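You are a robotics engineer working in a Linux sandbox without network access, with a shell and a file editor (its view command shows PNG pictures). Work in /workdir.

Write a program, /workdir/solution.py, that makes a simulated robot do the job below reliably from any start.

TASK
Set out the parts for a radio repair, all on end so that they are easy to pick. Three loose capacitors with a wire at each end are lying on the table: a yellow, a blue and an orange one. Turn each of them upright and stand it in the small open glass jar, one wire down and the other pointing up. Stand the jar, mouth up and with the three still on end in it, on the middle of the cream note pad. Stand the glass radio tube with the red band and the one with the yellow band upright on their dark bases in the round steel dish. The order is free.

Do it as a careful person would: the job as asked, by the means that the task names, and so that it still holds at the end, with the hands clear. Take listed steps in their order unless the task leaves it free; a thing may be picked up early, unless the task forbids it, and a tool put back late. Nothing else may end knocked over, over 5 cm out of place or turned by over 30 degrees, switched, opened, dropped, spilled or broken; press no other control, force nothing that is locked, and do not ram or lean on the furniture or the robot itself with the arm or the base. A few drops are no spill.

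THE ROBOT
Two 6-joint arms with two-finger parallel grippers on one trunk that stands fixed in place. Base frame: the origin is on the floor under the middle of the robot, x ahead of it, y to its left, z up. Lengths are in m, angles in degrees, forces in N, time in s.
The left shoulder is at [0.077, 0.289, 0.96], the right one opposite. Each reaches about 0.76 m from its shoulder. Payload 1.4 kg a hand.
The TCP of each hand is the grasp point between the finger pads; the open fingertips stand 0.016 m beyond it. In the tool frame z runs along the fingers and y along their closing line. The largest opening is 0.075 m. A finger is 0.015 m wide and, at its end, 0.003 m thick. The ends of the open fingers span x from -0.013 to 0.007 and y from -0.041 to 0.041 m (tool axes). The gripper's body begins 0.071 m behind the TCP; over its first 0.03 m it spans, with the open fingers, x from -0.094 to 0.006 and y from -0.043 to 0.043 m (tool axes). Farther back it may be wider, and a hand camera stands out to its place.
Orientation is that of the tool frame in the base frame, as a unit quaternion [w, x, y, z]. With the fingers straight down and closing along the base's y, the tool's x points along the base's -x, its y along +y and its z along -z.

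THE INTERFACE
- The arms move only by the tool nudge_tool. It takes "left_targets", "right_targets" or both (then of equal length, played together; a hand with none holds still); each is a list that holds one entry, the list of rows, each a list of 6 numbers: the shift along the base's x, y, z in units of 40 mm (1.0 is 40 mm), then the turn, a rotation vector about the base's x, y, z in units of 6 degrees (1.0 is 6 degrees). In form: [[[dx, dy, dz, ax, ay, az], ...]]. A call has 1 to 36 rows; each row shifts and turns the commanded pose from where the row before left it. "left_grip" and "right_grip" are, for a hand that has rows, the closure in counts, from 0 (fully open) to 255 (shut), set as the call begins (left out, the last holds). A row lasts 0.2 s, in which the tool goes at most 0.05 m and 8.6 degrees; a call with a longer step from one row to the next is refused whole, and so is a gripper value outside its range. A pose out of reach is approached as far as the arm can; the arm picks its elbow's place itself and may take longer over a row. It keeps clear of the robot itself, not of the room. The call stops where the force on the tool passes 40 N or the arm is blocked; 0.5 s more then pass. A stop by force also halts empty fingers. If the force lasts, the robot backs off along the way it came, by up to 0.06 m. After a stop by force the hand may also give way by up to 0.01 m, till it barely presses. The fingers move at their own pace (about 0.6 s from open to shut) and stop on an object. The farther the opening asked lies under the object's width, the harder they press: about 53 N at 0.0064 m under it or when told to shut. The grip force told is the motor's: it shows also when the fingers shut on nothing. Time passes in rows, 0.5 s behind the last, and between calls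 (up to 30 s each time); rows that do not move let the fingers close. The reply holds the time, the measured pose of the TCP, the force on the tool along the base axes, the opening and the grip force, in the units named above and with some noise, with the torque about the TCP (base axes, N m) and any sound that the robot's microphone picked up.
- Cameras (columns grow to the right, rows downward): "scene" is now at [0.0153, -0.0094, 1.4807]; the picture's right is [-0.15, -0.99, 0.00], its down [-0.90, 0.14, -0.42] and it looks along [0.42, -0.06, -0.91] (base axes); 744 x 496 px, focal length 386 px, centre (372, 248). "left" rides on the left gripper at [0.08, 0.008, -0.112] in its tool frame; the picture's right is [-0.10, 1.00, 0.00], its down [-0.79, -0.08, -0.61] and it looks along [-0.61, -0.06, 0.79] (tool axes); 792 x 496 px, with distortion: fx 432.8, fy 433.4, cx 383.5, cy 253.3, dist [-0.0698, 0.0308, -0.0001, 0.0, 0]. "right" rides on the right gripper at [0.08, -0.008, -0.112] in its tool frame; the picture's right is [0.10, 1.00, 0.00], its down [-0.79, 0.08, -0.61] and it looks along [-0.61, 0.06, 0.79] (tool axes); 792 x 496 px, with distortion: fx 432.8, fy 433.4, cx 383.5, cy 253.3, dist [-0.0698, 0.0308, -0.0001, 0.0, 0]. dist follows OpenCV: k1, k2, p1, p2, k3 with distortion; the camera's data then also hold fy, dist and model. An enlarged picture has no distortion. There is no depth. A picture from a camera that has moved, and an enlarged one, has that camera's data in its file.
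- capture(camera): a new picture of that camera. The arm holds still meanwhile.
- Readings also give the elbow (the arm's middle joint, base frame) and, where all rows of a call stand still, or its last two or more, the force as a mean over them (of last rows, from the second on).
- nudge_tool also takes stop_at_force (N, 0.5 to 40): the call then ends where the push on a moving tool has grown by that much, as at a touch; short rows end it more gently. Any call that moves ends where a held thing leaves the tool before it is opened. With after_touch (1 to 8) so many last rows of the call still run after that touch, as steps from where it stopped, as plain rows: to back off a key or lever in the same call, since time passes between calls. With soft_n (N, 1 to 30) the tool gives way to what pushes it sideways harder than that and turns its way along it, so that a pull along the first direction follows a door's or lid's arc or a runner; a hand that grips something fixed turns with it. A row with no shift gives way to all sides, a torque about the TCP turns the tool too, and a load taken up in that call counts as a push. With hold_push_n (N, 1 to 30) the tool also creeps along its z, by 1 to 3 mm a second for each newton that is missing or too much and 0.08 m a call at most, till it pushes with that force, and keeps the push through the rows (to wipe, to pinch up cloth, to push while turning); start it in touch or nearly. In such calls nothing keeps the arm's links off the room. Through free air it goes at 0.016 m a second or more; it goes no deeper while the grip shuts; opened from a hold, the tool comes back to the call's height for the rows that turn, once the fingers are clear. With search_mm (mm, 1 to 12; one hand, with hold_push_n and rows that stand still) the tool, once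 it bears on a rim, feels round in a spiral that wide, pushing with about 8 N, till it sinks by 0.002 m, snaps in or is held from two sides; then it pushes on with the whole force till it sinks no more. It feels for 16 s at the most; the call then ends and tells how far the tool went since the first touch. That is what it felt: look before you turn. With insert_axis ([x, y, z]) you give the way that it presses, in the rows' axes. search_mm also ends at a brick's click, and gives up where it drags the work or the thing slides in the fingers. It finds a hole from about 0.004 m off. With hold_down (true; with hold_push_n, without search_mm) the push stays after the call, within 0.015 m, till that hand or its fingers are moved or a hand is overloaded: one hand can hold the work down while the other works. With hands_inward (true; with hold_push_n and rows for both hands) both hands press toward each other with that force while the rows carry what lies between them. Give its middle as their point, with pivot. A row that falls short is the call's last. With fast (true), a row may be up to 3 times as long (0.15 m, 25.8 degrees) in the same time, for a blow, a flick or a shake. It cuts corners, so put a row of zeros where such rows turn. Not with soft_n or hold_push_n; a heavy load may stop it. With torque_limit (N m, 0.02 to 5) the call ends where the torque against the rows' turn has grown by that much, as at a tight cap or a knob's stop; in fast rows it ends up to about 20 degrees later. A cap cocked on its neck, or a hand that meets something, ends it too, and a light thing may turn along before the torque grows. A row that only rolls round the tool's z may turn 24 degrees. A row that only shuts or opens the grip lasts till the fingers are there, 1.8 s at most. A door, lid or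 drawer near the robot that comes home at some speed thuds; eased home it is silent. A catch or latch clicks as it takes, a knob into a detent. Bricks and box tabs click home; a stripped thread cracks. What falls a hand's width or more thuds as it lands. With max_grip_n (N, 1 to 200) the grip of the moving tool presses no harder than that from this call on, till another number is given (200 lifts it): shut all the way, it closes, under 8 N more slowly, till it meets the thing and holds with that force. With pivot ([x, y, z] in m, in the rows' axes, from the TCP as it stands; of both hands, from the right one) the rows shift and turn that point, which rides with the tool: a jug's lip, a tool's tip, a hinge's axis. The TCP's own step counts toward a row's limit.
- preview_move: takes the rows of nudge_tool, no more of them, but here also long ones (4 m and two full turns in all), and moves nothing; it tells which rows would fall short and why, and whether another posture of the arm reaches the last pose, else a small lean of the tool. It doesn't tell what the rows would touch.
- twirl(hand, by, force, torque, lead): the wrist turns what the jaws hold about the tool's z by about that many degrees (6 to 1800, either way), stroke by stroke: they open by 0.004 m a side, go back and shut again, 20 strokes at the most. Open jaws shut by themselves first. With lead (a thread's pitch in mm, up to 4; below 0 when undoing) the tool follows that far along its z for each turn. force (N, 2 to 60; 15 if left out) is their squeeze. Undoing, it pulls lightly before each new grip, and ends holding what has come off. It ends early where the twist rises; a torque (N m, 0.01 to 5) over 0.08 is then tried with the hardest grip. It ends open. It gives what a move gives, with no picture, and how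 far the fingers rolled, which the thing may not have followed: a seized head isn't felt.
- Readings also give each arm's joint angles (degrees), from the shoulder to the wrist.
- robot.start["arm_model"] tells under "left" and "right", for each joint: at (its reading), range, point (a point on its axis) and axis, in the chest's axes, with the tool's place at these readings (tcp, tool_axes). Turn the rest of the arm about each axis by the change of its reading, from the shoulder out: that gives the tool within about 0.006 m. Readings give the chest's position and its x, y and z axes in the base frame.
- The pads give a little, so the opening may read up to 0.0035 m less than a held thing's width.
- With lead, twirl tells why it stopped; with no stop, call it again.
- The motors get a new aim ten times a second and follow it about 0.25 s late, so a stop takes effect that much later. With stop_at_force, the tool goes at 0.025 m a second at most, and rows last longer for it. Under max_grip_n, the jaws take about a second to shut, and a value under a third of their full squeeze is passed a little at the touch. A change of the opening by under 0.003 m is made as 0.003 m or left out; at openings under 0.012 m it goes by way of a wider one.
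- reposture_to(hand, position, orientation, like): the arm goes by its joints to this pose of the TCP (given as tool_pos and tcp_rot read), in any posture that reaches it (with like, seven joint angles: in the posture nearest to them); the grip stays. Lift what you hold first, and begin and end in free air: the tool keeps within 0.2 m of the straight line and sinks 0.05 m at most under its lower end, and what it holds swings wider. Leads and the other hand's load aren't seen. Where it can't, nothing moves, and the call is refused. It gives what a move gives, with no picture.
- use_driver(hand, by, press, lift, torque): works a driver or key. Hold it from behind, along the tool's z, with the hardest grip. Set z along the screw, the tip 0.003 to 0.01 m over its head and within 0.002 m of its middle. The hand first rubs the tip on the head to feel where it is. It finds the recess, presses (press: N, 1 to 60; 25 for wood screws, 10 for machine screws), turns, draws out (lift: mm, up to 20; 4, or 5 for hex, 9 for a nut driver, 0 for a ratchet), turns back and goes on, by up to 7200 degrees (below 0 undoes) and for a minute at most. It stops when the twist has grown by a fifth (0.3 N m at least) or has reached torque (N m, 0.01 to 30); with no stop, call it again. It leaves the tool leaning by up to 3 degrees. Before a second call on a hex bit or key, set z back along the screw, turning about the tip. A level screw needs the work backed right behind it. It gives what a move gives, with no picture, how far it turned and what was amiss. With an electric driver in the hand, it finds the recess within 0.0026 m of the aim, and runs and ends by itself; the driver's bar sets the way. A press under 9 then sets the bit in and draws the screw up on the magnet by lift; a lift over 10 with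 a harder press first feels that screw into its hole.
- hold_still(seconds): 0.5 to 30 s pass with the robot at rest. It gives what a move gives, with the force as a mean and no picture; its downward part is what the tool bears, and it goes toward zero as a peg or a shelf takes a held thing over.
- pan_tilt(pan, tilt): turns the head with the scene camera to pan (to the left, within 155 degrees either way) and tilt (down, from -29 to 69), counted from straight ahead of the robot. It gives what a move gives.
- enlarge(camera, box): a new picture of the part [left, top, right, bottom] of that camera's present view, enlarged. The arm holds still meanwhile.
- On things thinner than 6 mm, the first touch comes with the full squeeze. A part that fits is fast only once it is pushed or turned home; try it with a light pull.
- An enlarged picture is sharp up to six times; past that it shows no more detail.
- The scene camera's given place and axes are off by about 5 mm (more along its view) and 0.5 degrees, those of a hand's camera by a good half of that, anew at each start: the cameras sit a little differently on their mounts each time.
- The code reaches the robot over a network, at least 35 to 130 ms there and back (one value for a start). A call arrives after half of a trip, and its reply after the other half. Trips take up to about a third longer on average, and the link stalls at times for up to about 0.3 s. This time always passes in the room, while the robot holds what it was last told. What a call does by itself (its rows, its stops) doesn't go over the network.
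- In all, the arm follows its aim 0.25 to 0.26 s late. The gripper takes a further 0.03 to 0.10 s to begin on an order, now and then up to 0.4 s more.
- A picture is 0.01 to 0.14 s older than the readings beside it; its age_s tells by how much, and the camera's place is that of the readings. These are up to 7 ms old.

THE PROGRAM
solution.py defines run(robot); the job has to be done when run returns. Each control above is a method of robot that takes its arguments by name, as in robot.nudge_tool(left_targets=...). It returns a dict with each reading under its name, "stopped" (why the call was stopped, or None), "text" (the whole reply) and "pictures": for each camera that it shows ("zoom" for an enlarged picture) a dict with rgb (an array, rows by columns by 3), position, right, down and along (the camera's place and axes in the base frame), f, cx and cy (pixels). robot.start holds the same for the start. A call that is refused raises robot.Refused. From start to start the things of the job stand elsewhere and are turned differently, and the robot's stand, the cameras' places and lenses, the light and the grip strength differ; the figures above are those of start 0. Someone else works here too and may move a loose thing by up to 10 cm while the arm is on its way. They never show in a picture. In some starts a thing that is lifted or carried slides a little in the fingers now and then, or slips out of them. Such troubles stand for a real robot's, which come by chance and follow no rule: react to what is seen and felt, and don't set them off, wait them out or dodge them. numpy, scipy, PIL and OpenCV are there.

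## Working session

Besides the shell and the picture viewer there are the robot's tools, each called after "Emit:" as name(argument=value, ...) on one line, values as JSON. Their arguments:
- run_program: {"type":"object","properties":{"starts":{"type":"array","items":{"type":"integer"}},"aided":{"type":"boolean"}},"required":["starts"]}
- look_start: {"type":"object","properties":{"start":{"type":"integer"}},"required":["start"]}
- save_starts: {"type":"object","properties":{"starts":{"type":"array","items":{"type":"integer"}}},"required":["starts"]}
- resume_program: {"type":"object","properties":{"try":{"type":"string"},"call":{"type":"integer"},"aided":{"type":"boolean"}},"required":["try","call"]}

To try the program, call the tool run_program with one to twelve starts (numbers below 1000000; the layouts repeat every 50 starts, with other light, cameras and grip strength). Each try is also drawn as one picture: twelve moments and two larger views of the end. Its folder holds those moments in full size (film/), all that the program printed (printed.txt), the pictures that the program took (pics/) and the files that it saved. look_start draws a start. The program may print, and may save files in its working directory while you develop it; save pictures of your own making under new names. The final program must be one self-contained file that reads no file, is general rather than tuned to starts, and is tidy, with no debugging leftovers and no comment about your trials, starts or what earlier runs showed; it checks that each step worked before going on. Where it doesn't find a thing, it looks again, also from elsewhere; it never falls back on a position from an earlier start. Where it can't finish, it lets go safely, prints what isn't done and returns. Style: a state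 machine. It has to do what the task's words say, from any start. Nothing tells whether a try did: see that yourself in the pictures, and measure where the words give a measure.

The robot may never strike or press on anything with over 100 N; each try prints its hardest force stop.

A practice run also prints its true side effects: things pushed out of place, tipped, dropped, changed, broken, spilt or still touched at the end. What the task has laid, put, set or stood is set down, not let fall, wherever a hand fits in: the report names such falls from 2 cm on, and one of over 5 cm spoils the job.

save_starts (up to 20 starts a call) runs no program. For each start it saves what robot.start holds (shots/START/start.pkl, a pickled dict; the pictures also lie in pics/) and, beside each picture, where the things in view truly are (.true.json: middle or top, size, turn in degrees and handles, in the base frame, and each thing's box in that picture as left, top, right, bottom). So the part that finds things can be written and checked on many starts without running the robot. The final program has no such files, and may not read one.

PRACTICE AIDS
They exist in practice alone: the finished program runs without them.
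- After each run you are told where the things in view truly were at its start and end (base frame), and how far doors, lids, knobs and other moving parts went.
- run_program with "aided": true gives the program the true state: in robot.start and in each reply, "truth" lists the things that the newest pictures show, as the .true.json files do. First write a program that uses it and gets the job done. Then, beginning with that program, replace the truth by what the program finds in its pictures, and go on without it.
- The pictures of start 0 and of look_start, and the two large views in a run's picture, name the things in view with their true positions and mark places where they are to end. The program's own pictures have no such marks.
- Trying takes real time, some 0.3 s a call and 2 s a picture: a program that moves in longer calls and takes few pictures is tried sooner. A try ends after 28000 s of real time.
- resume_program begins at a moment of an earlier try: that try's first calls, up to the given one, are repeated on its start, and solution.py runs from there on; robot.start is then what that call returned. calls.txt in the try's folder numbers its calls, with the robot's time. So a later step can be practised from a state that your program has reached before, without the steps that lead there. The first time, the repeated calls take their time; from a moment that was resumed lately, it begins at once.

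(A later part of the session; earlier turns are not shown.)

```bash
cd /workdir && cat src/e_survey.py src/f_arm.py src/g_bench.py
```

```text
# ---------------------------------------------------------------- finding things

CELL = MM
MAP_X, MAP_Y = np.arange(0.18, 0.80, CELL), np.arange(-0.66, 0.66, CELL)
FAR_EDGE = 0.74
LOW = 5 * MM


def on_map(row, column, height=0.0):
    return np.stack(np.broadcast_arrays(MAP_X[0] + row * CELL, MAP_Y[0] + column * CELL, TABLE + height), axis=-1)


def cell_of(points):
    return np.round((points[..., :2] - [MAP_X[0], MAP_Y[0]]) / CELL).clip(-5000, 5000).astype(np.int32)


def disc(radius):
    return cv2.getStructuringElement(cv2.MORPH_ELLIPSE, (2 * round(radius / CELL) + 1,) * 2)


def ring_mean(chart, radius, width, weight=np.ones_like):
    """The mean of a chart over a ring around each of its cells, weighted by the bearing."""
    span = np.arange(-int((radius + width) / CELL), int((radius + width) / CELL) + 1) * CELL
    ring = np.abs(np.hypot(span[:, None], span) - radius) < width / 2
    kernel = ring * weight(np.arctan2(span, span[:, None])) / ring.sum()
    return cv2.filter2D(chart.astype(np.float32), -1, kernel.astype(np.float32))


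def peaks(chart, count, least):
    """The places of a chart's highest peaks."""
    tops = (chart == cv2.dilate(chart, np.ones((21, 21), np.uint8))) & (chart > least)
    rows, columns = np.nonzero(tops & (MAP_X < FAR_EDGE)[:, None])
    best = np.argsort(-chart[rows, columns])[:count]
    return on_map(rows[best], columns[best])


def blobs(mask, gap, least, most):
    """The cells of each patch of a mask whose area (m^2) lies in a range, small gaps closed."""
    mask = cv2.morphologyEx(mask.astype(np.uint8), cv2.MORPH_CLOSE, disc(gap))
    _, labels, stats, _ = cv2.connectedComponentsWithStats(mask)
    for label, (left, top, width, height, area) in enumerate(stats):
        if label and least < area * CELL ** 2 < most:
            rows, columns = np.nonzero(labels[top:top + height, left:left + width] == label)
            yield on_map(rows + top, columns + left)


def standing(place, heading=0.0, height=0.0):
    return Pose(np.r_[place[:2], TABLE + height], turn(UP * heading))


def lying(place, heading, height):
    return Pose(np.r_[place[:2], TABLE + height], axes_along(level(heading), UP))


class Survey:
    """Finds things anywhere in a view: colours and circles propose poses, the marks judge them."""

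    SHIFTS = np.stack(np.meshgrid(*[np.arange(-4.0, 4.5)] * 2), axis=-1).reshape(-1, 2)
    SURE = {"pad": 0.75, "dish": 0.7, "jar": 0.75, "tube": 0.68, "capacitor": 0.75}

    def __init__(self, sighting):
        self.sighting, self.view = sighting, sighting.view
        self.lookups = {}

    def chart(self, colour, height):
        """A colour field as a map of the level at this height over the bench."""
        if height not in self.lookups:
            places = on_map(np.arange(len(MAP_X))[:, None], np.arange(len(MAP_Y)), height)
            pixels = self.view.project(self.sighting.camera.inverse().apply(places)).astype(np.float32)
            self.lookups[height] = pixels, self.view.contains(pixels, 0)
        pixels, inside = self.lookups[height]
        return self.view.sample(colour, pixels) * inside

    def edges(self, height):
        """The strength and the bearing of the change of brightness."""
        along_x, along_y = np.gradient(cv2.GaussianBlur(self.chart("grey", height), (0, 0), 0.8))
        return np.hypot(along_x, along_y), np.arctan2(along_y, along_x)

    def shade(self, clouds, height, margin):
        """The cells of the map at this height that the clouds of points cover in this view."""
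        eye, mask = self.sighting.camera.p, np.zeros((len(MAP_X), len(MAP_Y)), np.uint8)
        for cloud in clouds:
            cast = eye + (cloud - eye) * (TABLE + height - eye[2]) / np.minimum(cloud[:, 2:] - eye[2], -MM)
            cv2.fillConvexPoly(mask, cv2.convexHull(cell_of(cast)[:, ::-1].copy()), 1)
        return cv2.dilate(mask, disc(margin)) > 0

    def best(self, thing, poses):
        """The pose that the picture bears out best, or None, and its score."""
        winner, top = None, self.SURE[thing.kind]
        for pose in poses:
            traced = self.sighting.marks(thing, pose)
            if pose.p[0] > FAR_EDGE or not self.sighting.shows(thing, traced):
                continue
            shift, score = self.sighting.best_shift(traced, self.SHIFTS, slack=1.8)
            if score > top:
                way = self.sighting.camera.R[:, :2] @ shift / traced[0].scale
                sight = pose.p - self.sighting.camera.p
                winner, top = pose.shifted(way - sight * way[2] / sight[2]), score
        return winner, top

    def find_pad(self, thing):
        area, poses = PAD_SIZE[0] * PAD_SIZE[1], []
        for cells in blobs(self.chart("cream", LOW) > 0.05, 2 * MM, 0.5 * area, 1.6 * area):
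            centre, size, angle = cv2.minAreaRect((cells[:, :2] / MM).astype(np.float32))
            poses.append(standing(np.array(centre) * MM, (angle + 90 * (size[0] < size[1])) * DEG))
        return self.best(thing, poses)[0]

    def find_dish(self, thing):
        height, radius = DISH_RIM
        strength, bearing = self.edges(height)
        score = sum(ring_mean(np.minimum(strength, 0.03) * wave(2 * bearing), radius, 5 * MM,
                              lambda angle, wave=wave: wave(2 * angle)) for wave in (np.cos, np.sin))
        return self.best(thing, [standing(place) for place in peaks(score, 2, 0.0135)])[0]

    def find_jar(self, thing, floor):
        height, radius = JAR_RING
        olive = np.minimum(self.chart("olive", height), 0.06)
        score = ring_mean(olive, radius, 3 * MM) - np.maximum(ring_mean(olive, radius - 7 * MM, 4 * MM),
                                                              ring_mean(olive, radius + 7 * MM, 4 * MM))
        poses = [standing(place, height=floor(place)) for place in peaks(score, 4, 0.005)]
        return self.best(thing, poses)[0]

    def find_tube(self, thing, floor):
        """Upright or lying, at each patch of the band's colour; `floor` tells the height there."""
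        eye, upright, fallen = self.sighting.camera.p, [], []
        for cells in blobs(self.chart(thing.colour, 30 * MM) > 0.25, 2 * MM, 40 * MM ** 2, 900 * MM ** 2):
            middle = cells.mean(axis=0) + 30 * MM * UP
            height, sight = floor(middle), middle - eye
            band, low_band = (middle + sight * (height + rise) / sight[2] for rise in (MM, -10 * MM))
            upright += [standing(band + level(heading_of(sight)) * behind, height=height)
                        for behind in (8 * MM, 13 * MM)]
            fallen += [lying(low_band - level(heading) * 32 * MM, heading, height + 15 * MM)
                       for heading in np.arange(0, 360, 15) * DEG]
        (upright, upright_score), (fallen, fallen_score) = self.best(thing, upright), self.best(thing, fallen)
        return fallen if upright is None or fallen_score > upright_score + 0.15 else upright

    def find_capacitor(self, thing, floor, taken):
        """A lying capacitor, anywhere but in front of the `taken` clouds."""
        mask = (self.chart(thing.colour, LOW) > 0.3) & ~self.shade(taken, LOW, MM)
        poses = []
        for cells in blobs(mask, 2 * MM, 110 * MM ** 2, 900 * MM ** 2):
            middle = cells.mean(axis=0)
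            long_way = np.linalg.svd(cells - middle, full_matrices=False)[2][0]
            poses += [lying(middle, heading_of(long_way) + off, floor(middle) + thing.width / 2)
                      for off in (-8 * DEG, 0.0, 8 * DEG)]
        return self.best(thing, poses)[0]

    def clutter(self, known):
        """Points on whatever else lies on the bench, and each cell's distance from it or the edge."""
        grey = self.chart("grey", LOW)
        bright = cv2.morphologyEx((grey > 0.7).astype(np.uint8), cv2.MORPH_OPEN, disc(8 * MM))
        outlines = cv2.findContours(bright, cv2.RETR_EXTERNAL, cv2.CHAIN_APPROX_SIMPLE)[0]
        bench = cv2.fillConvexPoly(np.zeros_like(bright), cv2.convexHull(max(outlines, key=cv2.contourArea)), 1)
        bench = cv2.erode(np.maximum.accumulate(bench, axis=0), disc(18 * MM))
        foreign = ((self.edges(LOW)[0] > 0.045) & ~self.shade(known, LOW, 10 * MM)
                   | (grey < 0.6) & ~self.shade(known, LOW, 25 * MM)) & (bench > 0)
        foreign = cv2.morphologyEx(foreign.astype(np.uint8), cv2.MORPH_CLOSE, disc(4 * MM))
        outlines = cv2.findContours(foreign, cv2.RETR_EXTERNAL, cv2.CHAIN_APPROX_SIMPLE)[0]
        foreign = cv2.drawContours(np.zeros_like(foreign), [o for o in outlines if cv2.arcLength(o, True) > 30],
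                                   -1, 1, cv2.FILLED)
        girth = cv2.dilate(cv2.distanceTransform(foreign, cv2.DIST_L2, 3), disc(8 * MM)) * CELL
        rows, columns = np.nonzero(foreign[::4, ::4])
        heights = np.clip(1.5 * girth[::4, ::4][rows, columns], 4 * MM, 32 * MM)
        return on_map(4 * rows, 4 * columns, heights), cv2.distanceTransform(bench & (1 - foreign), cv2.DIST_L2, 3) * CELL


# ---------------------------------------------------------------- moving an arm

FAST, CAREFUL, GENTLE = 30 * MM, 12 * MM, 4 * MM


def tool_as_read(reply, side):
    quaternion = np.roll(reply[f"{side}_tcp_rot"], -1)
    return Pose(np.array(reply[f"{side}_tool_pos"]), Rotation.from_quat(quaternion).as_matrix())


class Arm:
    """Moves one arm. Each joint is led by its friction, so that it comes to rest where it should."""

    FRICTION = DEG * np.array([0.14, 0.55, 0.4, 0.22, 0.26, 0.22])
    STILL = [[0.0] * 6]

    def __init__(self, robot, side, chain, world):
        self.robot, self.side, self.chain, self.world = robot, side, chain, world
        self.slack = np.zeros(6)
        self._read(robot.start)

    def _read(self, reply):
        self.q = self.chain.inverse(tool_as_read(reply, self.side))
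        if self.q is None:
            self.q = np.radians(reply[f"{self.side}_joint angles"])[self.chain.moving]
        self.width = reply[f"{self.side}_width"]

    @property
    def posture(self):
        return Posture(self.q, np.clip(self.slack / self.FRICTION, -1, 1))

    @property
    def pose(self):
        return self.world.tool(self.side, self.posture)

    def _nudge(self, rows, **options):
        try:
            reply = self.robot.nudge_tool(**{f"{self.side}_targets": [rows]}, **options)
        except self.robot.Refused as refusal:
            raise Setback(f"the {self.side} arm refused a move: {refusal}") from refusal
        self._read(reply)
        if reply["stopped"]:
            self.slack = np.zeros(6)
            raise Setback(f"the {self.side} arm stopped: {reply['stopped']}")

    def _paced(self, path, step):
        """The path, resampled to rows that set off and end softly."""
        poses = [self.chain.forward(q)[0] for q in path]
        efforts = [max(np.linalg.norm(b.p - a.p), np.linalg.norm(turn_vector(b.R @ a.R.T)) * FAST / (5 * DEG))
                   for a, b in zip(poses, poses[1:])]
        marks = np.r_[0, np.cumsum(efforts) + 1e-9]
        count = int(marks[-1] / step) + 2
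        speeds = np.minimum(np.minimum(np.arange(1, count + 1), np.arange(count, 0, -1)) / 2, 1)
        spots = np.r_[0, np.cumsum(speeds)] / speeds.sum() * marks[-1]
        return np.column_stack([np.interp(spots, marks, joint) for joint in path.T])

    def follow(self, path, step, pressing=False):
        """Goes through these joint angles; raises a Setback where it is stopped or falls short."""
        path = self._paced(np.vstack([self.q, path]), step)
        moving = np.ptp(path, axis=0) > 0.06 * DEG
        commands = [self.chain.forward(self.q + self.slack)[0]]
        for before, after in zip(path, path[1:]):
            self.slack = np.where(moving & (after != before), self.FRICTION * np.sign(after - before), self.slack)
            commands.append(self.chain.forward(after + self.slack)[0])
        rows = [np.r_[(b.p - a.p) / (40 * MM), turn_vector(b.R @ a.R.T) / (6 * DEG)].tolist()
                for a, b in zip(commands, commands[1:])] + 2 * self.STILL
        for first in range(0, len(rows), 36):
            self._nudge(rows[first:first + 36])
        self.slack += path[-1] - self.q
        if not pressing:
            self.slack = np.clip(self.slack, -self.FRICTION, self.FRICTION)
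        if np.linalg.norm(self.chain.forward(path[-1])[0].p - self.chain.forward(self.q)[0].p) > 25 * MM:
            raise Setback(f"the {self.side} arm fell short of its aim")

    def line_to(self, pose, step, pressing=False):
        play = self.posture.play
        path = [self.world.joints_for(self.side, spot, play) for spot in self.pose.line_to(pose)]
        if any(q is None for q in path):
            raise Setback(f"the {self.side} arm cannot reach that far")
        self.follow(path, step, pressing)

    def settle_at(self, pose, step=CAREFUL, within=1.3 * MM):
        """Goes straight to a pose and takes out what is left of the error."""
        for _ in range(4):
            here = self.pose
            if np.linalg.norm(here.p - pose.p) < within and np.linalg.norm(turn_vector(here.R @ pose.R.T)) < DEG:
                return
            self.line_to(pose, step)

    def touch_down(self, pose, reach=16 * MM):
        """Lowers the hand to a pose, and on past it, until it is held up; it then presses lightly."""
        for depth in np.arange(4 * MM, reach, 3 * MM):
            self.line_to(pose.shifted(-UP * depth), GENTLE, pressing=True)
            if self.pose.p[2] - (pose.p[2] - depth) > 2.5 * MM:
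                return
        raise Setback(f"the {self.side} hand felt nothing under it")

    def open_to(self, width):
        closure = int(np.clip(round(255 * (1 - width / OPEN)), 0, 255))
        self._nudge(5 * self.STILL, **{f"{self.side}_grip": closure})

    def grip(self, force):
        self._nudge(9 * self.STILL, max_grip_n=force, **{f"{self.side}_grip": 255})


# ---------------------------------------------------------------- the bench as it is seen

class Bench:
    """Takes the pictures and keeps what is known of the things."""

    SURVEY_FOCAL = 900
    HELD_DOUBT = np.r_[2.5 * MM, 0.4 * MM, 2.5 * MM, 0.7 * DEG, 4 * DEG, 0.7 * DEG]

    def __init__(self, robot):
        self.robot = robot
        start = robot.start
        chest = pose_from(start["chest position"], *start["chest axes"])
        self.chains = {side: Chain(start["arm_model"][side], chest) for side in SIDES}
        self.mounts = {side: tool_as_read(start, side).inverse() @ camera_of(start["pictures"][side])
                       for side in SIDES}
        self.things = things_of_the_job()
        self.capacitors, self.tubes = self.things[:3], self.things[4:6]
        self.jar, self.pad, self.dish = self.things[3], self.things[6], self.things[7]
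        self.world = World(self.chains, self.mounts, self.things)
        self.samples = {side: [start["pictures"][side]] for side in SIDES}
        self.head_white = None
        self.clutter, self.room = np.zeros((0, 3)), None

    # -- what is known

    def pose(self, thing):
        return self.world.pose(thing)

    def on_bench(self):
        return [thing for thing in self.things if thing.frame is not None and not thing.holder]

    def cloud(self, thing):
        return self.pose(thing).apply(thing.surface)

    def is_upright(self, thing):
        return abs(self.pose(thing).axis[2]) > 0.7

    def floor(self, place):
        """The height over the bench of what a thing at this place rests on."""
        if self.dish.frame is not None and flat_distance(place, self.pose(self.dish).p) < DISH_RIM[1]:
            return DISH_FLOOR[0]
        if self.pad.frame is not None and (abs(self.pose(self.pad).inverse().apply(place)[:2]) < PAD_SIZE[:2] / 2).all():
            return PAD_SIZE[2]
        return 0.0

    def in_jar(self, thing):
        return (thing.kind == "capacitor" and thing in self.on_bench() and self.jar.frame is not None
                and self.is_upright(thing) and flat_distance(self.pose(thing).p, self.pose(self.jar).p) < 25 * MM)

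    def riders(self, thing):
        """What goes along when this thing is moved."""
        return [other for other in self.capacitors if thing is self.jar and self.in_jar(other)]

    def rest(self, thing, pose, doubt=5 * MM):
        """Notes that a thing stands or lies at about this pose."""
        if abs(pose.axis[2]) > 0.7:
            self.world.put(thing, pose, np.r_[doubt, doubt, 0.2 * MM, 0.2 * DEG, 0.2 * DEG, 5 * DEG])
        else:
            pitch = 0.5 * DEG if thing.kind == "capacitor" else 3 * DEG
            self.world.put(thing, pose, np.r_[doubt, doubt, 0.3 * MM, pitch, pitch, 6 * DEG])

    # -- pictures

    def head_view(self):
        """The whole bench, from two enlargements of the head camera's picture."""
        scene = self.robot.start["pictures"]["scene"]
        height, width = np.array(scene["rgb"].shape[:2]) * scene["f"] / self.SURVEY_FOCAL
        tiles = [self.robot.enlarge(camera="scene", box=[left, scene["cy"] - height / 2, left + width,
                                                         scene["cy"] + height / 2])["pictures"]["zoom"]
                 for left in (scene["cx"] - width, scene["cx"])]
        if self.head_white is None:
            self.head_white = white_of(tiles)
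        return Sighting(self.world, View(stitched(*tiles), self.head_white))

    def hand_view(self, arm):
        picture = self.robot.capture(camera=arm.side)["pictures"][arm.side]
        if len(self.samples[arm.side]) < 5:
            self.samples[arm.side].append(picture)
        view = View(picture, white_of(self.samples[arm.side]))
        q = arm.chain.inverse(view.camera @ self.mounts[arm.side].inverse())
        view.side, view.width = arm.side, arm.width
        view.posture = Posture(arm.q if q is None else q, arm.posture.play)
        return Sighting(self.world, view)

    def look(self, arm, fingertips=False):
        """Corrects the estimate by a picture of the hand's camera; returns (found, missed)."""
        held = [thing for thing in self.things if thing.holder == arm.side]
        for thing in held:
            self.world.loosen(thing, self.HELD_DOUBT)
        return self.hand_view(arm).match(self.on_bench() + held + [None] * fingertips)

    def find(self, survey, thing):
        if thing.kind == "pad":
            return survey.find_pad(thing)
        if thing.kind == "dish":
            return survey.find_dish(thing)
        if thing.kind == "jar":
            return survey.find_jar(thing, self.floor)
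        if thing.kind == "tube":
            return survey.find_tube(thing, self.floor)
        taken = [self.cloud(tube) for tube in self.tubes if tube in self.on_bench()]
        return survey.find_capacitor(thing, self.floor, taken)

    def survey(self):
        """Looks the bench over with the head camera; returns the things that are not where they were."""
        sighting = self.head_view()
        before = self.world.snapshot()
        stayed, _ = sighting.match(self.on_bench())
        self.world.restore(before)
        survey = Survey(sighting)
        changed = [thing for thing in self.things[::-1] if thing not in stayed and not thing.holder]
        for thing in changed:
            if self.in_jar(thing):
                continue
            thing.frame = None
            pose = self.find(survey, thing)
            if pose is not None:
                self.rest(thing, pose)
        sighting.match(self.on_bench())
        self.clutter, self.room = survey.clutter([self.cloud(thing) for thing in self.on_bench()])
        return changed
```

```bash
cd /workdir && cat src/h_plan.py; cat dev/plan1.py dev/lib.py dev/mont.py
```

```text
# ---------------------------------------------------------------- planning

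GRIP_AT = {"capacitor": 6 * MM, "tube": 45 * MM, "jar": 27 * MM}
GAPE = {"capacitor": 18 * MM, "tube": 30 * MM, "jar": 26 * MM}
RELEASE_GAPE = {"capacitor": 9 * MM, "tube": 16 * MM, "jar": 20 * MM}
OVER_ALL = TABLE + 125 * MM
BACK = 45 * MM
FAR = 30 * MM


def hand_corners(width):
    return np.vstack([on_finger(FINGER, side, width) for side in (-1, 1)] + [solid.points for solid in HAND_SOLIDS])


def lowest(pose, points):
    return pose.apply(points)[:, 2].min()


def hand_clearance(pose, width, cloud):
    """How far the gripper is from the nearest point of a cloud, up to FAR."""
    local = pose.inverse().apply(cloud)
    local = local[(np.abs(local - [0, 0, -0.1]) < [0.105 + FAR, 0.062 + FAR, 0.116 + FAR]).all(axis=1)]
    if not len(local):
        return FAR
    beside = np.column_stack([local[:, 0], np.abs(local[:, 1]) - width / 2, local[:, 2]])
    return min(FAR, FINGER_SOLID.distance(beside).min(), *(solid.distance(local).min() for solid in HAND_SOLIDS))


def thing_clearance(thing, pose, cloud):
    local = pose.inverse().apply(cloud[np.linalg.norm(cloud - pose.p, axis=1) < 0.1 + FAR])
    local = local[np.hypot(local[:, 0], local[:, 1]) < thing.width / 2 + FAR]
    return min(FAR, thing.distance(local).min()) if len(local) else FAR


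def backed(pose, distance):
    return pose.shifted(-pose.axis * distance)


@dataclass(frozen=True)
class Grasp:
    """A way to take a thing. On a lying one the heading counts from the way its axis points."""
    side: str
    thing: Thing
    heading: float
    tilt: float
    lean: float = 0.0
    lying: bool = False

    @property
    def opening(self):
        return min(OPEN, self.thing.width + GAPE[self.thing.kind])

    def held_pose(self, pose):
        """The thing's pose, a capacitor's axis pointing to the end that is to go up."""
        if self.thing.kind == "capacitor" and np.cos(self.heading) > 0:
            return Pose(pose.p, pose.R @ np.diag([1.0, -1.0, -1.0]))
        return pose

    def tool_pose(self, pose):
        spot = self.held_pose(pose).apply(UP * GRIP_AT[self.thing.kind])
        if not self.lying:
            return Pose(spot, hand_axes(self.heading, self.tilt, self.lean))
        axes = hand_axes(heading_of(pose.axis) + self.heading, self.tilt, self.lean)
        depth = min(self.thing.width / 2, 12 * MM)
        tool = Pose(spot - axes @ [2 * MM, 0, 12 * MM], axes)
        tips = np.vstack([on_finger(FINGER[:4], side, self.thing.width) for side in (-1, 1)])
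        return tool.shifted(UP * (spot[2] - depth - lowest(tool, tips)))

    def in_hand(self, tool, pose):
        """Where the thing comes to lie in the tool frame when the fingers close on it."""
        held = tool.inverse() @ self.held_pose(pose)
        axis = unit(held.axis * [1, 0, 1])
        spot = held.apply(UP * GRIP_AT[self.thing.kind]) * [1, 0, 1]
        return Pose(spot - axis * GRIP_AT[self.thing.kind], axes_along(axis, (0, 1, 0)))


@dataclass(frozen=True)
class Placing:
    """Where the tool lets a thing go, and from how far above it comes down."""
    tool: Pose
    rise: float
    score: float
    base: Thing = None


class Planner:
    """Chooses grasps, places and paths that the arms can reach and that keep clear of all else."""

    def __init__(self, bench):
        self.bench, self.world = bench, bench.world

    def cloud(self, near=None, without=()):
        parts = [self.bench.cloud(thing) for thing in self.bench.on_bench() if thing not in without]
        cloud = np.vstack([self.bench.clutter] + parts)
        return cloud if near is None else cloud[flat_distance(cloud, near) < 0.3]

    def bearing(self, side, place):
        return heading_of(place - self.bench.chains[side].points[0])

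    def room(self, side, *poses):
        """How far from their limits the joints stay in these poses; below zero out of reach."""
        least = np.inf
        for pose in poses:
            q = self.world.joints_for(side, pose)
            least = min(least, -1.0 if q is None else self.bench.chains[side].room(q))
            if least < 0:
                break
        return least

    # -- grasps

    def _grasp_choices(self, side, thing, any_way):
        """Grasps, each with a cost for how far it is from the best way to hold the thing."""
        pose = self.bench.pose(thing)
        if self.bench.is_upright(thing):
            for off, tilt in itertools.product(range(-90, 91, 15), (20, 30, 40, 48, 56)):
                yield (Grasp(side, thing, self.bearing(side, pose.p) + off * DEG, tilt * DEG),
                       abs(tilt - 32) / 60 + abs(off) / 300)
            return
        ends = (0, 180) if thing.kind == "capacitor" or any_way else (180,)
        tilts = (0, 15, 30, 45) if any_way else (35, 40, 46)
        skews = (0, -15, 15, -28, 28) if any_way else (0, -12, 12)
        for end, tilt, skew, lean in itertools.product(ends, tilts, skews, (0, -8, 8, -16, 16)):
            yield (Grasp(side, thing, (end + skew) * DEG, tilt * DEG, lean * DEG, lying=True),
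                   abs(tilt - 40) / 100 + abs(skew) / 30 + (lean / 15) ** 2)

    def grasps(self, side, thing, any_way=False):
        """The grasps that can be made, with their scores, the best first."""
        pose = self.bench.pose(thing)
        others, own = self.cloud(pose.p, [thing, self.bench.pad]), self.bench.cloud(thing)
        rated = []
        for grasp, cost in self._grasp_choices(side, thing, any_way):
            tool = grasp.tool_pose(pose)
            sweep = [tool, backed(tool, BACK / 2), backed(tool, BACK), tool.shifted(UP * 30 * MM)]
            room = self.room(side, *sweep)
            if room < 2 * DEG or lowest(tool, HAND_SOLIDS[-1].points) < TABLE + 12 * MM:
                continue
            clear = min(hand_clearance(spot, grasp.opening, others) for spot in sweep)
            if clear > 2 * MM and hand_clearance(tool, grasp.opening, own) > 0:
                rated.append((min(clear / (12 * MM), 1.2) + min(room / (30 * DEG), 0.5) - cost, grasp))
        return sorted(rated, key=lambda pair: -pair[0])

    # -- places

    def _spun(self, side, held, place, axis, spins):
        """The reachable tool poses that bring the held thing's origin and axis there."""
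        axes, from_thing = axes_along(axis, UP if abs(axis[2]) < 0.7 else (1, 0, 0)), held.inverse()
        for spin in spins:
            tool = Pose(place, axes @ turn(UP * spin * DEG)) @ from_thing
            if tool.axis[2] < -0.3:
                room = self.room(side, tool)
                if room > DEG:
                    yield tool, min(room / (30 * DEG), 0.5)

    def _set_down(self, side, thing, held, spots, base=None, rise=20 * MM):
        """The best way to set a thing down at one of the spots: (origin, axis, cost)."""
        cloud = self.cloud(spots[0][0] if base else None, [thing, self.bench.pad] + self.bench.riders(thing))
        opening, best = min(OPEN, thing.width + RELEASE_GAPE[thing.kind]), None
        for place, axis, cost in spots:
            near = cloud[flat_distance(cloud, place) < 0.3]
            spins = range(0, 360, 15) if abs(axis[2]) > 0.7 else (90, 270)
            for tool, ease in self._spun(side, held, place, axis, spins):
                sweep = [tool, tool.shifted(UP * rise / 2), tool.shifted(UP * rise), backed(tool, BACK)]
                if self.room(side, *sweep[2:]) < 0 or lowest(tool, hand_corners(opening)[18:]) < TABLE + 10 * MM:
                    continue
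                clear = min(thing_clearance(thing, tool @ held, near),
                            *(hand_clearance(spot, opening, near) for spot in sweep))
                score = (min(clear / (12 * MM), 1.2) + ease - cost
                         - 0.1 * abs(wrap(heading_of(tool.axis) - self.bearing(side, place))))
                if clear > 3 * MM and (best is None or score > best.score):
                    best = Placing(tool, rise, score, base)
        return best

    def on_pad(self, side, thing, held):
        middle = self.bench.pose(self.bench.pad).apply(UP * PAD_SIZE[2])
        return self._set_down(side, thing, held, [(middle, UP, 0.0)], self.bench.pad)

    def in_dish(self, side, thing, held):
        middle = self.bench.pose(self.bench.dish).p + UP * DISH_FLOOR[0]
        outward = self.bearing(side, middle)
        spots = [(middle + level(outward + off * DEG) * 27 * MM, UP, abs(off) / 400) for off in range(-180, 180, 30)]
        return self._set_down(side, thing, held, spots, self.bench.dish, rise=45 * MM)

    def in_jar(self, side, thing, held, quick=False):
        """Leaning a little to the rim, beside those that are in already, and as low as the hand fits."""
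        jar = self.bench.jar
        middle, glass = self.bench.pose(jar).p + UP * JAR_FLOOR, self.bench.cloud(jar)
        inmates = [other for other in self.bench.riders(jar) if other is not thing]
        wires = np.vstack([np.zeros((0, 3))] + [self.bench.cloud(other) for other in inmates])
        around = self.cloud(middle, [thing, jar, self.bench.pad] + inmates)
        opening, best = thing.width + RELEASE_GAPE[thing.kind], None
        for azimuth in np.arange(0, 360, 120 if quick else 20) * DEG:
            axis = unit(UP + level(azimuth) * np.tan(7 * DEG))
            place = middle + level(azimuth) * 2.5 * MM + axis * WIRE_END
            for tool, ease in self._spun(side, held, place, axis, range(0, 360, 15)):
                drop = next((drop for drop in np.arange(1.5, 19, 1.5) * MM
                             if hand_clearance(tool.shifted(UP * drop), opening, glass) > 3 * MM), None)
                if drop is None:
                    continue
                tool, rise = tool.shifted(UP * drop), 62 * MM - drop
                sweep = [tool.shifted(UP * lift) for lift in np.linspace(0, rise, 6)]
                if self.room(side, sweep[-1]) < 0 or lowest(tool, hand_corners(opening)) < TABLE + 10 * MM:
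                    continue
                clear = hand_clearance(tool, opening, around)
                gap = min(min(hand_clearance(spot, opening, wires) for spot in sweep),
                          min(thing_clearance(thing, spot @ held, wires[wires[:, 2] > middle[2] + 20 * MM])
                              for spot in sweep[:3]) + 2 * MM)
                away = abs(wrap(azimuth - heading_of(tool.axis)))
                score = (min(clear / (12 * MM), 1.0) + min(gap / (4 * MM), 1.8) + ease - drop / (25 * MM)
                         - 0.25 * abs(away - 60 * DEG))
                if clear > 4 * MM and (best is None or score > best.score):
                    best = Placing(tool, rise, score, jar)
        return best

    def at_goal(self, side, thing, held, quick=False):
        if thing.kind == "capacitor":
            return self.in_jar(side, thing, held, quick)
        return (self.in_dish if thing.kind == "tube" else self.on_pad)(side, thing, held)

    def goal_of(self, thing):
        return {"capacitor": self.bench.jar, "tube": self.bench.dish, "jar": self.bench.pad}[thing.kind]

    def finisher(self, thing):
        """The arm that stands nearer to where the thing is to go."""
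        return "left" if self.bench.pose(self.goal_of(thing)).p[1] > 0 else "right"

    def on_free_spot(self, side, thing, held):
        """A free place on the bench from which the finishing arm can take the thing well."""
        finisher = self.finisher(thing)
        shoulder = self.bench.chains[finisher].points[0]
        rows, columns = np.nonzero(self.bench.room[::15, ::15] > 45 * MM)
        places = on_map(15 * rows, 15 * columns)
        known = np.vstack([self.bench.cloud(other) for other in self.bench.on_bench() if other is not thing])
        space = cKDTree(known[:, :2]).query(places[:, :2])[0]
        costs = (np.abs(flat_distance(places, shoulder) - 0.42) / 0.1 - np.minimum(space, 0.1) / 0.05
                 + np.maximum(flat_distance(places, self.bench.chains[side].points[0]) - 0.45, 0) / 0.1)
        costs[(space < 45 * MM) | (flat_distance(places, shoulder) > 0.56)] = np.inf
        spots = []
        for index in np.argsort(costs)[:60:4]:
            place, cost = places[index], costs[index] + 2
            if np.isinf(cost) or self.bench.floor(place):
                continue
            outward = self.bearing(finisher, place)
            if thing.kind != "capacitor":
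                spots.append((place, UP, cost))
            if thing.kind == "capacitor" or abs(held.axis[2]) < 0.75:
                spots += [(place + UP * thing.width / 2, level(outward + (180 + off) * DEG),
                           cost + min(abs(off), 180 - abs(off)) / 100 + (thing.kind != "capacitor"))
                          for off in (0, -25, 25, -50, 50) + (180, -155, 155, -130, 130) * (thing.kind == "capacitor")]
        return self._set_down(side, thing, held, spots) if spots else None

    def choose_grasp(self, thing):
        """A grasp from which the thing can be brought to its goal, or else to a better place."""
        pose, finisher = self.bench.pose(thing), self.finisher(thing)
        sides = sorted(SIDES, key=lambda side: side != finisher)
        direct = []
        for side in sides:
            tried = set()
            for score, grasp in self.grasps(side, thing):
                if grasp.tilt not in tried:
                    tried.add(grasp.tilt)
                    if self.at_goal(side, thing, grasp.in_hand(grasp.tool_pose(pose), pose), quick=True):
                        direct.append((score, grasp))
                        break
            if direct and direct[-1][0] > 0.6:
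                return direct[-1][1], True
        direct = max(direct, key=lambda pair: pair[0], default=(-np.inf, None))
        detours = sorted((pair for side in sides for pair in self.grasps(side, thing, any_way=True)[:3]),
                         key=lambda pair: -pair[0])
        for score, grasp in detours:
            if score > direct[0] + 0.5 and self.on_free_spot(grasp.side, thing, grasp.in_hand(grasp.tool_pose(pose), pose)):
                return grasp, False
        return direct[1], True

    # -- paths

    def vantage(self, side, place, choices):
        """A pose over all things from which the hand's camera sees a place: the first choice in reach."""
        for heading, tilt, lean in choices:
            axes = hand_axes(heading, tilt, lean)
            tool = Pose(place + axes[:, 0] * 25 * MM, axes)
            tool = backed(tool, (OVER_ALL - lowest(tool, hand_corners(OPEN))) / -tool.axis[2] + MM)
            if self.room(side, tool) > 2 * DEG and tool.p[0] > 0.2:
                return tool
        return None

    def _line(self, side, start, end):
        path = [self.world.joints_for(side, spot) for spot in start.line_to(end, 15 * MM, 5 * DEG)]
        reachable = all(q is not None and self.bench.chains[side].room(q) > -3 * DEG for q in path)
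        return path if reachable else None

    def _swing(self, side, start, end):
        first, last = self.world.joints_for(side, start), self.world.joints_for(side, end)
        if first is None or last is None:
            return None
        return list(np.linspace(first, last, 2 + int(np.abs(last - first).max() / (3 * DEG)))[1:])

    def _raised(self, side, pose, height):
        """The pose lifted to a height, and drawn in as far as the arm needs for that."""
        if height <= pose.p[2]:
            return pose
        inward = -level(self.bearing(side, pose.p))
        for pull in np.linspace(0, 1, 5) * (height - pose.p[2]):
            raised = pose.shifted(UP * (height - pose.p[2]) + inward * pull)
            if self.room(side, raised) > 0:
                return raised
        return None

    def path(self, arm, goal, high=False):
        """Joint angles to a pose: up, across and down, as low as is clear, or over all things."""
        side, start = arm.side, arm.pose
        thing = next((thing for thing in self.bench.things if thing.holder == side), None)
        cloud = self.cloud(without=[self.bench.pad])
        corners = hand_corners(arm.width)

        def clearance(pose):
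            gaps = [hand_clearance(pose, arm.width, cloud), lowest(pose, corners) - TABLE]
            if thing:
                held = pose @ self.world.pose(thing)
                gaps += [thing_clearance(thing, held, cloud), lowest(held, thing.surface) - TABLE]
            return min(gaps)

        def is_clear(path, margin, floor=0.0):
            poses = (self.world.tool(side, Posture(q, np.zeros(6))) for q in path)
            return all(clearance(pose) > margin and lowest(pose, corners) > floor for pose in poses)

        at_ends = min(clearance(start), clearance(goal), 12 * MM) - 2 * MM
        for height in min(start.p[2], goal.p[2]) + np.arange(0, 0.3, 0.02):
            first, last = self._raised(side, start, height), self._raised(side, goal, height)
            if first is None or last is None:
                continue
            up, down = self._line(side, start, first), self._line(side, last, goal)
            if up is None or down is None or not is_clear(down, at_ends):
                continue
            short = np.linalg.norm(last.p - first.p) < 0.15
            for across in (self._line(side, first, last), self._swing(side, first, last)):
                if across and is_clear(across, at_ends if short else 12 * MM, (OVER_ALL - 5 * MM) * high):
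                    return up + across + down
        raise Setback(f"no clear path for the {side} arm")
exec(open('/workdir/dev/lib.py').read())
import json
class Fake:
    def __init__(s,i):
        s.start=pickle.load(open(f'shots/{i}/start.pkl','rb')); s.T={}
        for c in('scene','left','right'):
            s.T.update({t['name']:t for t in json.load(open(f'shots/{i}/pics/000_{c}.true.json'))['things']})
def setup(i):
    r=Fake(i); b=Bench(r)
    dflt={'note pad':(.45,.3),'dish':(.45,-.33)}
    for t in b.things:
        if TN[t.name] in r.T: b.rest(t,true_pose(t,r.T))
        elif t.name in dflt: b.rest(t,standing(np.array(dflt[t.name])))
    pts=[]
    for n,t in r.T.items():
        if n not in TN.values() and 'centre' in t:
            sz=np.array(t['size']); sz[0]=.03 if sz[0]==.093 else sz[0]
            pts.append(Pose(np.array(t['centre']),turn(UP*t['yaw']*DEG)).apply(box(np.linspace(-.5,.5,9),np.linspace(-.5,.5,5),(.5,))*sz))
    b.clutter=np.vstack(pts); free=np.ones((len(MAP_X),len(MAP_Y)),np.uint8); c=cell_of(b.clutter); c=c[(c[:,0]<len(MAP_X))]; free[c[:,0],c[:,1]]=0
    edge=r.T['jar lid']['centre'][0]-.33 if 'jar lid' in r.T else .32
    free[MAP_X<edge+.018]=0; free[MAP_X>.7]=0; b.room=cv2.distanceTransform(free,cv2.DIST_L2,3)*CELL
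    return r,b
if __name__=='__main__':
  for i in range(int(sys.argv[1]),int(sys.argv[2])):
    r,b=setup(i); pl=Planner(b); o=[]; t0=time.time()
    for th in b.tubes+[b.jar]+[b.capacitors[k] for k in(1,0,2)]:
        if th.frame is None or pl.goal_of(th).frame is None: o.append('?'); continue
        for k in range(3):
            g,direct=pl.choose_grasp(th)
            if g is None: o.append('FAIL '+th.name+str(np.round(b.pose(th).p[:2],2).tolist())); break
            pose=b.pose(th); held=g.in_hand(g.tool_pose(pose),pose); P=(pl.at_goal if direct else pl.on_free_spot)(g.side,th,held)
            sc=[s for s,x in pl.grasps(g.side,th,not direct) if x==g][0]
            o.append('%s%s%s t%d l%d %.1f/%.1f'%('' if direct else 'MOVE ',th.colour[0],g.side[0].upper(),g.tilt/DEG,g.lean/DEG,sc,P.score))
            new=P.tool@held
            if direct and th.kind=='capacitor':
                tip=new.apply(-UP*WIRE_END); drop=tip[2]-b.pose(b.jar).p[2]-JAR_FLOOR; o[-1]+=' d%.0f h%d'%(drop*1e3,heading_of(P.tool.axis)/DEG); ax=unit(UP+unit(new.axis*[1,1,0])*.19); new=Pose(tip-UP*drop+ax*WIRE_END,axes_along(ax))
            b.rest(th,new)
            if direct: break
    print(i,' | '.join(o),'%.0fs'%(time.time()-t0),flush=True)
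import glob,pickle,sys,time
for f in sorted(glob.glob('/workdir/src/*.py')): exec(compile(open(f).read(),f,'exec'))
np.set_printoptions(suppress=True,linewidth=200,precision=1)
TN={'blue capacitor':'electrolytic capacitor','orange capacitor':'dipped film capacitor','yellow capacitor':'polyester capacitor','jar':'small glass jar',
'tube with the red band':'six-volt radio tube','tube with the yellow band':'four-volt radio tube','note pad':'stock list pad','dish':'steel parts dish'}
def true_pose(th,T):
    t=T[TN[th.name]]; c=np.array(t['centre']); a=np.radians(t['yaw'])
    if th.kind=='capacitor': return Pose(np.r_[c[:2],TABLE+th.width/2],axes_along(level(a),UP))
    return Pose(np.r_[c[:2],TABLE],turn(UP*a))
def tool_read(r,h): return Pose(np.array(r[h+'_tool_pos']),Rotation.from_quat(np.roll(r[h+'_tcp_rot'],-1)).as_matrix())
def cam_of(p): return pose_from(p['position'],p['right'],p['down'],p['along'])
def draw(sg,things,scale=1):
    im=np.clip(sg.view.rgb*215,0,255).astype(np.uint8)[...,::-1].copy(); im=cv2.resize(im,None,fx=scale,fy=scale,interpolation=cv2.INTER_CUBIC)
    for th in things:
        if th is not None and (th.frame is None or (th.holder and th.holder!=sg.view.side)): continue
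        if th is None and not sg.view.side: continue
        for m in sg.marks(th,sg._placed(th)[0]):
            o,f=sg.view.offsets(m,np.zeros(2),3)
            for u,ok in zip(m.pixels,f): cv2.circle(im,tuple(np.round(((u+.5)*scale-.5)*8).astype(int)),8,(0,200,0) if ok else (255,0,255),-1,cv2.LINE_AA,3)
    return im
import sys,cv2,numpy as np
# usage: mont.py cols scale files...
cols=int(sys.argv[1]); sc=float(sys.argv[2]); fs=sys.argv[3:]
ims=[cv2.imread(f) for f in fs]
ims=[cv2.resize(i,None,fx=sc,fy=sc,interpolation=cv2.INTER_AREA if sc<1 else cv2.INTER_CUBIC) for i in ims]
H=max(i.shape[0] for i in ims);W=max(i.shape[1] for i in ims)
rows=(len(ims)+cols-1)//cols
o=np.zeros((rows*H,cols*W,3),np.uint8)
for k,(i,f) in enumerate(zip(ims,fs)):
    cv2.putText(i,f.split('/')[-1][:-4],(4,14),0,.5,(255,0,255),1)
    o[k//cols*H:k//cols*H+i.shape[0],k%cols*W:k%cols*W+i.shape[1]]=i
cv2.imwrite('/workdir/v.png',o)
```

View /workdir/start0/pics/000_scene.png

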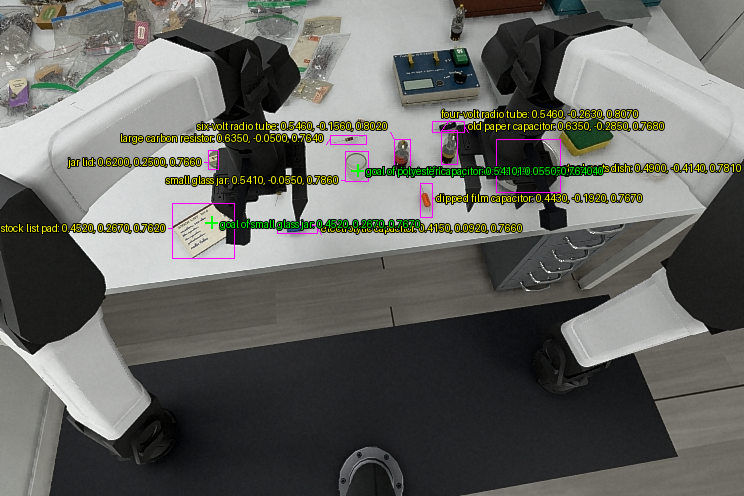

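```bash
cd /workdir && export OMP_NUM_THREADS=1 OPENBLAS_NUM_THREADS=1 && sed -i "s/if n not in TN.values() and 'centre' in t:/if n not in TN.values() and 'centre' in t and 'size' in t:/" dev/plan1.py && (python3 dev/plan1.py 0 15 > /tmp/p0.txt 2>&1 & python3 dev/plan1.py 15 30 > /tmp/p1.txt 2>&1; wait); cat /tmp/p0.txt /tmp/p1.txt
```

```text
0 rR t29 l0 1.7/1.7 | yR t29 l0 1.7/1.3 | oL t40 l0 1.6/1.7 | oL t46 l-8 1.3/2.9 d9 h-98 | bL t40 l0 1.3/1.7 d12 h-92 | yL t40 l0 1.7/1.3 d11 h-95 3s
1 rR t29 l0 1.7/1.7 | yR t29 l0 1.6/1.3 | oL t29 l0 1.7/1.7 | oL t40 l0 1.7/2.9 d11 h80 | bL t40 l0 1.7/2.2 d12 h71 | yL t35 l0 1.3/1.4 d12 h-59 3s
2 rR t29 l0 1.7/1.7 | yR t29 l0 1.7/1.3 | oL t40 l0 1.6/1.7 | oL t40 l0 1.7/2.9 d11 h80 | bL t40 l0 1.7/2.4 d12 h55 | yL t35 l0 1.5/1.0 d14 h79 3s
3 rR t29 l0 1.7/1.7 | yR t29 l0 1.7/1.3 | oL t40 l0 1.6/1.7 | oL t46 l8 1.2/2.9 d9 h-81 | bL t40 l0 1.7/2.4 d12 h-56 | yL t40 l0 1.7/1.3 d11 h-54 2s
4 rR t29 l0 1.7/1.7 | yR t29 l0 1.7/1.3 | oL t29 l0 1.7/1.7 | oL t40 l0 1.7/2.9 d11 h80 | bL t40 l0 1.7/2.2 d12 h71 | yL t40 l0 1.7/1.4 d12 h-59 3s
5 rR t29 l0 1.7/1.7 | yR t29 l0 1.7/1.3 | oL t29 l0 1.7/1.7 | oL t40 l0 1.7/2.9 d11 h80 | bL t40 l0 1.7/2.2 d12 h71 | yL t35 l0 1.6/1.4 d14 h-58 3s
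6 rR t29 l0 1.7/1.7 | yR t29 l0 1.7/1.3 | oL t29 l0 1.7/1.7 | oL t35 l0 1.6/2.8 d12 h100 | bL t35 l0 1.6/1.8 d14 h92 | yL t40 l8 1.4/1.4 d11 h95 3s
7 rR t29 l0 1.6/1.7 | yR t29 l0 1.7/1.3 | oL t29 l0 1.7/1.7 | oL t40 l0 1.7/2.9 d11 h80 | bL t35 l0 1.6/2.2 d14 h57 | yL t40 l0 1.7/1.0 d11 h69 3s
8 rR t29 l0 1.7/1.7 | ? | oL t29 l0 1.7/1.7 | oL t40 l0 1.7/2.9 d11 h80 | bL t40 l0 1.7/2.4 d12 h55 | yL t40 l8 1.0/1.2 d12 h92 2s
9 rR t29 l0 1.7/1.7 | yR t29 l0 1.7/1.3 | oL t29 l0 1.7/1.7 | oL t40 l0 1.7/2.9 d11 h80 | bL t35 l0 1.5/2.4 d14 h57 | yL t35 l0 1.2/1.3 d12 h55 3s
10 rR t29 l0 1.7/1.7 | yR t29 l0 1.7/1.3 | oR t48 l0 1.4/1.7 | MOVE oR t45 l0 1.6/1.3 | oL t40 l0 1.7/2.9 d11 h-99 | bL t40 l0 1.4/1.8 d12 h-92 | yL t40 l0 1.7/1.3 d11 h-95 3s
11 rR t29 l0 1.7/1.7 | yR t29 l0 1.7/1.3 | oL t29 l0 1.7/1.7 | MOVE oR t45 l0 1.6/1.0 | oL t40 l0 1.7/2.9 d11 h80 | bL t40 l0 1.7/2.3 d12 h56 | yL t40 l0 1.7/1.2 d11 h54 4s
12 rR t29 l0 1.7/1.7 | yR t29 l0 1.7/1.3 | oL t29 l0 1.7/1.7 | oL t40 l0 1.7/2.9 d11 h80 | bL t40 l0 1.7/2.4 d12 h55 | yL t40 l0 1.7/1.1 d12 h80 3s
13 rR t29 l0 1.7/1.7 | ? | oL t29 l0 1.7/1.7 | oL t40 l0 1.7/2.9 d11 h80 | bL t40 l0 1.7/2.2 d12 h71 | yL t40 l8 1.0/1.6 d12 h-59 2s
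14 rR t29 l0 1.7/1.7 | yR t29 l0 1.7/1.3 | oL t29 l0 1.7/1.7 | oL t46 l-8 0.9/2.9 d9 h81 | bL t40 l0 1.7/2.4 d12 h55 | yL t40 l-8 1.0/1.1 d12 h79 3s
15 rR t29 l0 1.6/1.7 | yR t29 l0 1.7/1.3 | oL t29 l0 1.7/1.7 | oL t40 l0 1.7/2.9 d11 h80 | bL t40 l0 1.7/2.2 d12 h71 | yL t40 l0 1.7/1.4 d12 h-59 3s
16 rR t29 l0 1.7/1.7 | yR t29 l0 1.7/1.3 | oL t29 l0 1.7/1.7 | oL t40 l0 1.7/2.9 d11 h80 | bL t40 l0 1.7/2.3 d12 h56 | yL t40 l0 1.7/1.3 d11 h39 3s
17 rR t29 l0 1.6/1.7 | yR t29 l0 1.6/1.3 | oL t29 l0 1.7/1.7 | oL t40 l0 1.7/2.9 d11 h80 | bL t40 l0 1.7/2.2 d12 h71 | yL t40 l0 1.7/1.4 d12 h-59 4s
18 rR t29 l0 1.6/1.7 | yR t29 l0 1.7/1.3 | oL t40 l0 1.6/1.7 | oL t40 l-8 1.4/2.9 d11 h-99 | bL t40 l0 1.7/1.8 d12 h-92 | yL t46 l8 0.8/1.4 d11 h-96 3s
19 rR t29 l0 1.7/1.7 | yR t29 l0 1.7/1.3 | oL t40 l0 1.6/1.7 | oL t40 l8 1.4/2.9 d11 h80 | bL t35 l0 1.6/2.4 d12 h56 | yL t40 l8 1.4/0.9 d11 h39 3s
20 rR t29 l0 1.4/1.7 | yR t29 l0 1.7/1.3 | oL t29 l0 1.7/1.7 | oL t40 l8 1.4/2.9 d11 h80 | bL t40 l0 1.7/2.4 d12 h55 | yL t40 l0 1.7/1.1 d12 h80 3s
21 rR t29 l0 1.7/1.7 | yR t29 l0 1.6/1.3 | oL t29 l0 1.7/1.7 | oL t40 l0 1.7/2.9 d11 h99 | bL t40 l0 1.7/2.0 d12 h108 | yL t35 l0 1.5/1.4 d12 h-40 3s
22 rR t29 l0 1.5/1.7 | yR t40 l0 1.6/1.3 | oL t29 l0 1.7/1.7 | oL t40 l0 1.7/2.9 d11 h80 | bL t40 l0 1.7/2.2 d12 h71 | yL t40 l0 1.7/1.4 d12 h-59 2s
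23 rR t29 l0 1.5/1.7 | yR t29 l0 1.7/1.3 | oL t29 l0 1.7/1.7 | oL t46 l-8 0.8/2.9 d9 h-98 | bL t35 l0 1.4/1.9 d14 h-92 | yL t35 l0 1.4/1.3 d12 h-94 3s
24 rR t29 l0 1.6/1.7 | yR t29 l0 1.7/1.3 | oL t29 l0 1.7/1.7 | oL t40 l0 1.7/2.9 d11 h80 | bL t40 l0 1.7/2.4 d12 h55 | yL t40 l0 1.7/1.1 d12 h80 3s
25 rR t29 l0 1.7/1.7 | yR t29 l0 1.7/1.3 | oL t29 l0 1.7/1.7 | MOVE oR t45 l0 1.6/0.7 | oL t40 l0 1.7/2.9 d11 h80 | bL t40 l0 1.7/2.4 d12 h55 | yL t46 l0 1.6/1.0 d11 h81 4s
26 rR t29 l0 1.7/1.7 | ? | oL t29 l0 1.7/1.7 | oL t40 l0 1.7/2.9 d11 h80 | bL t40 l0 1.7/2.4 d12 h55 | yL t40 l8 1.4/1.1 d12 h80 2s
27 rR t29 l0 1.7/1.7 | yR t29 l0 1.6/1.3 | oL t29 l0 1.7/1.7 | oL t40 l0 1.7/2.9 d11 h80 | bL t40 l0 1.7/2.4 d12 h55 | yL t40 l0 1.7/1.2 d11 h92 3s
28 rR t40 l0 1.5/1.7 | yR t29 l0 1.7/1.3 | oL t29 l0 1.7/1.7 | oL t40 l0 1.7/2.9 d11 h-80 | bL t40 l0 1.7/2.2 d12 h-71 | yL t40 l0 1.7/1.4 d12 h59 3s
29 rR t29 l0 1.7/1.7 | yR t29 l0 1.7/1.3 | oL t29 l0 1.6/1.7 | oL t46 l-8 1.0/2.9 d9 h-81 | bL t40 l0 1.7/2.2 d12 h-71 | yL t40 l0 1.7/1.4 d12 h59 3s
```

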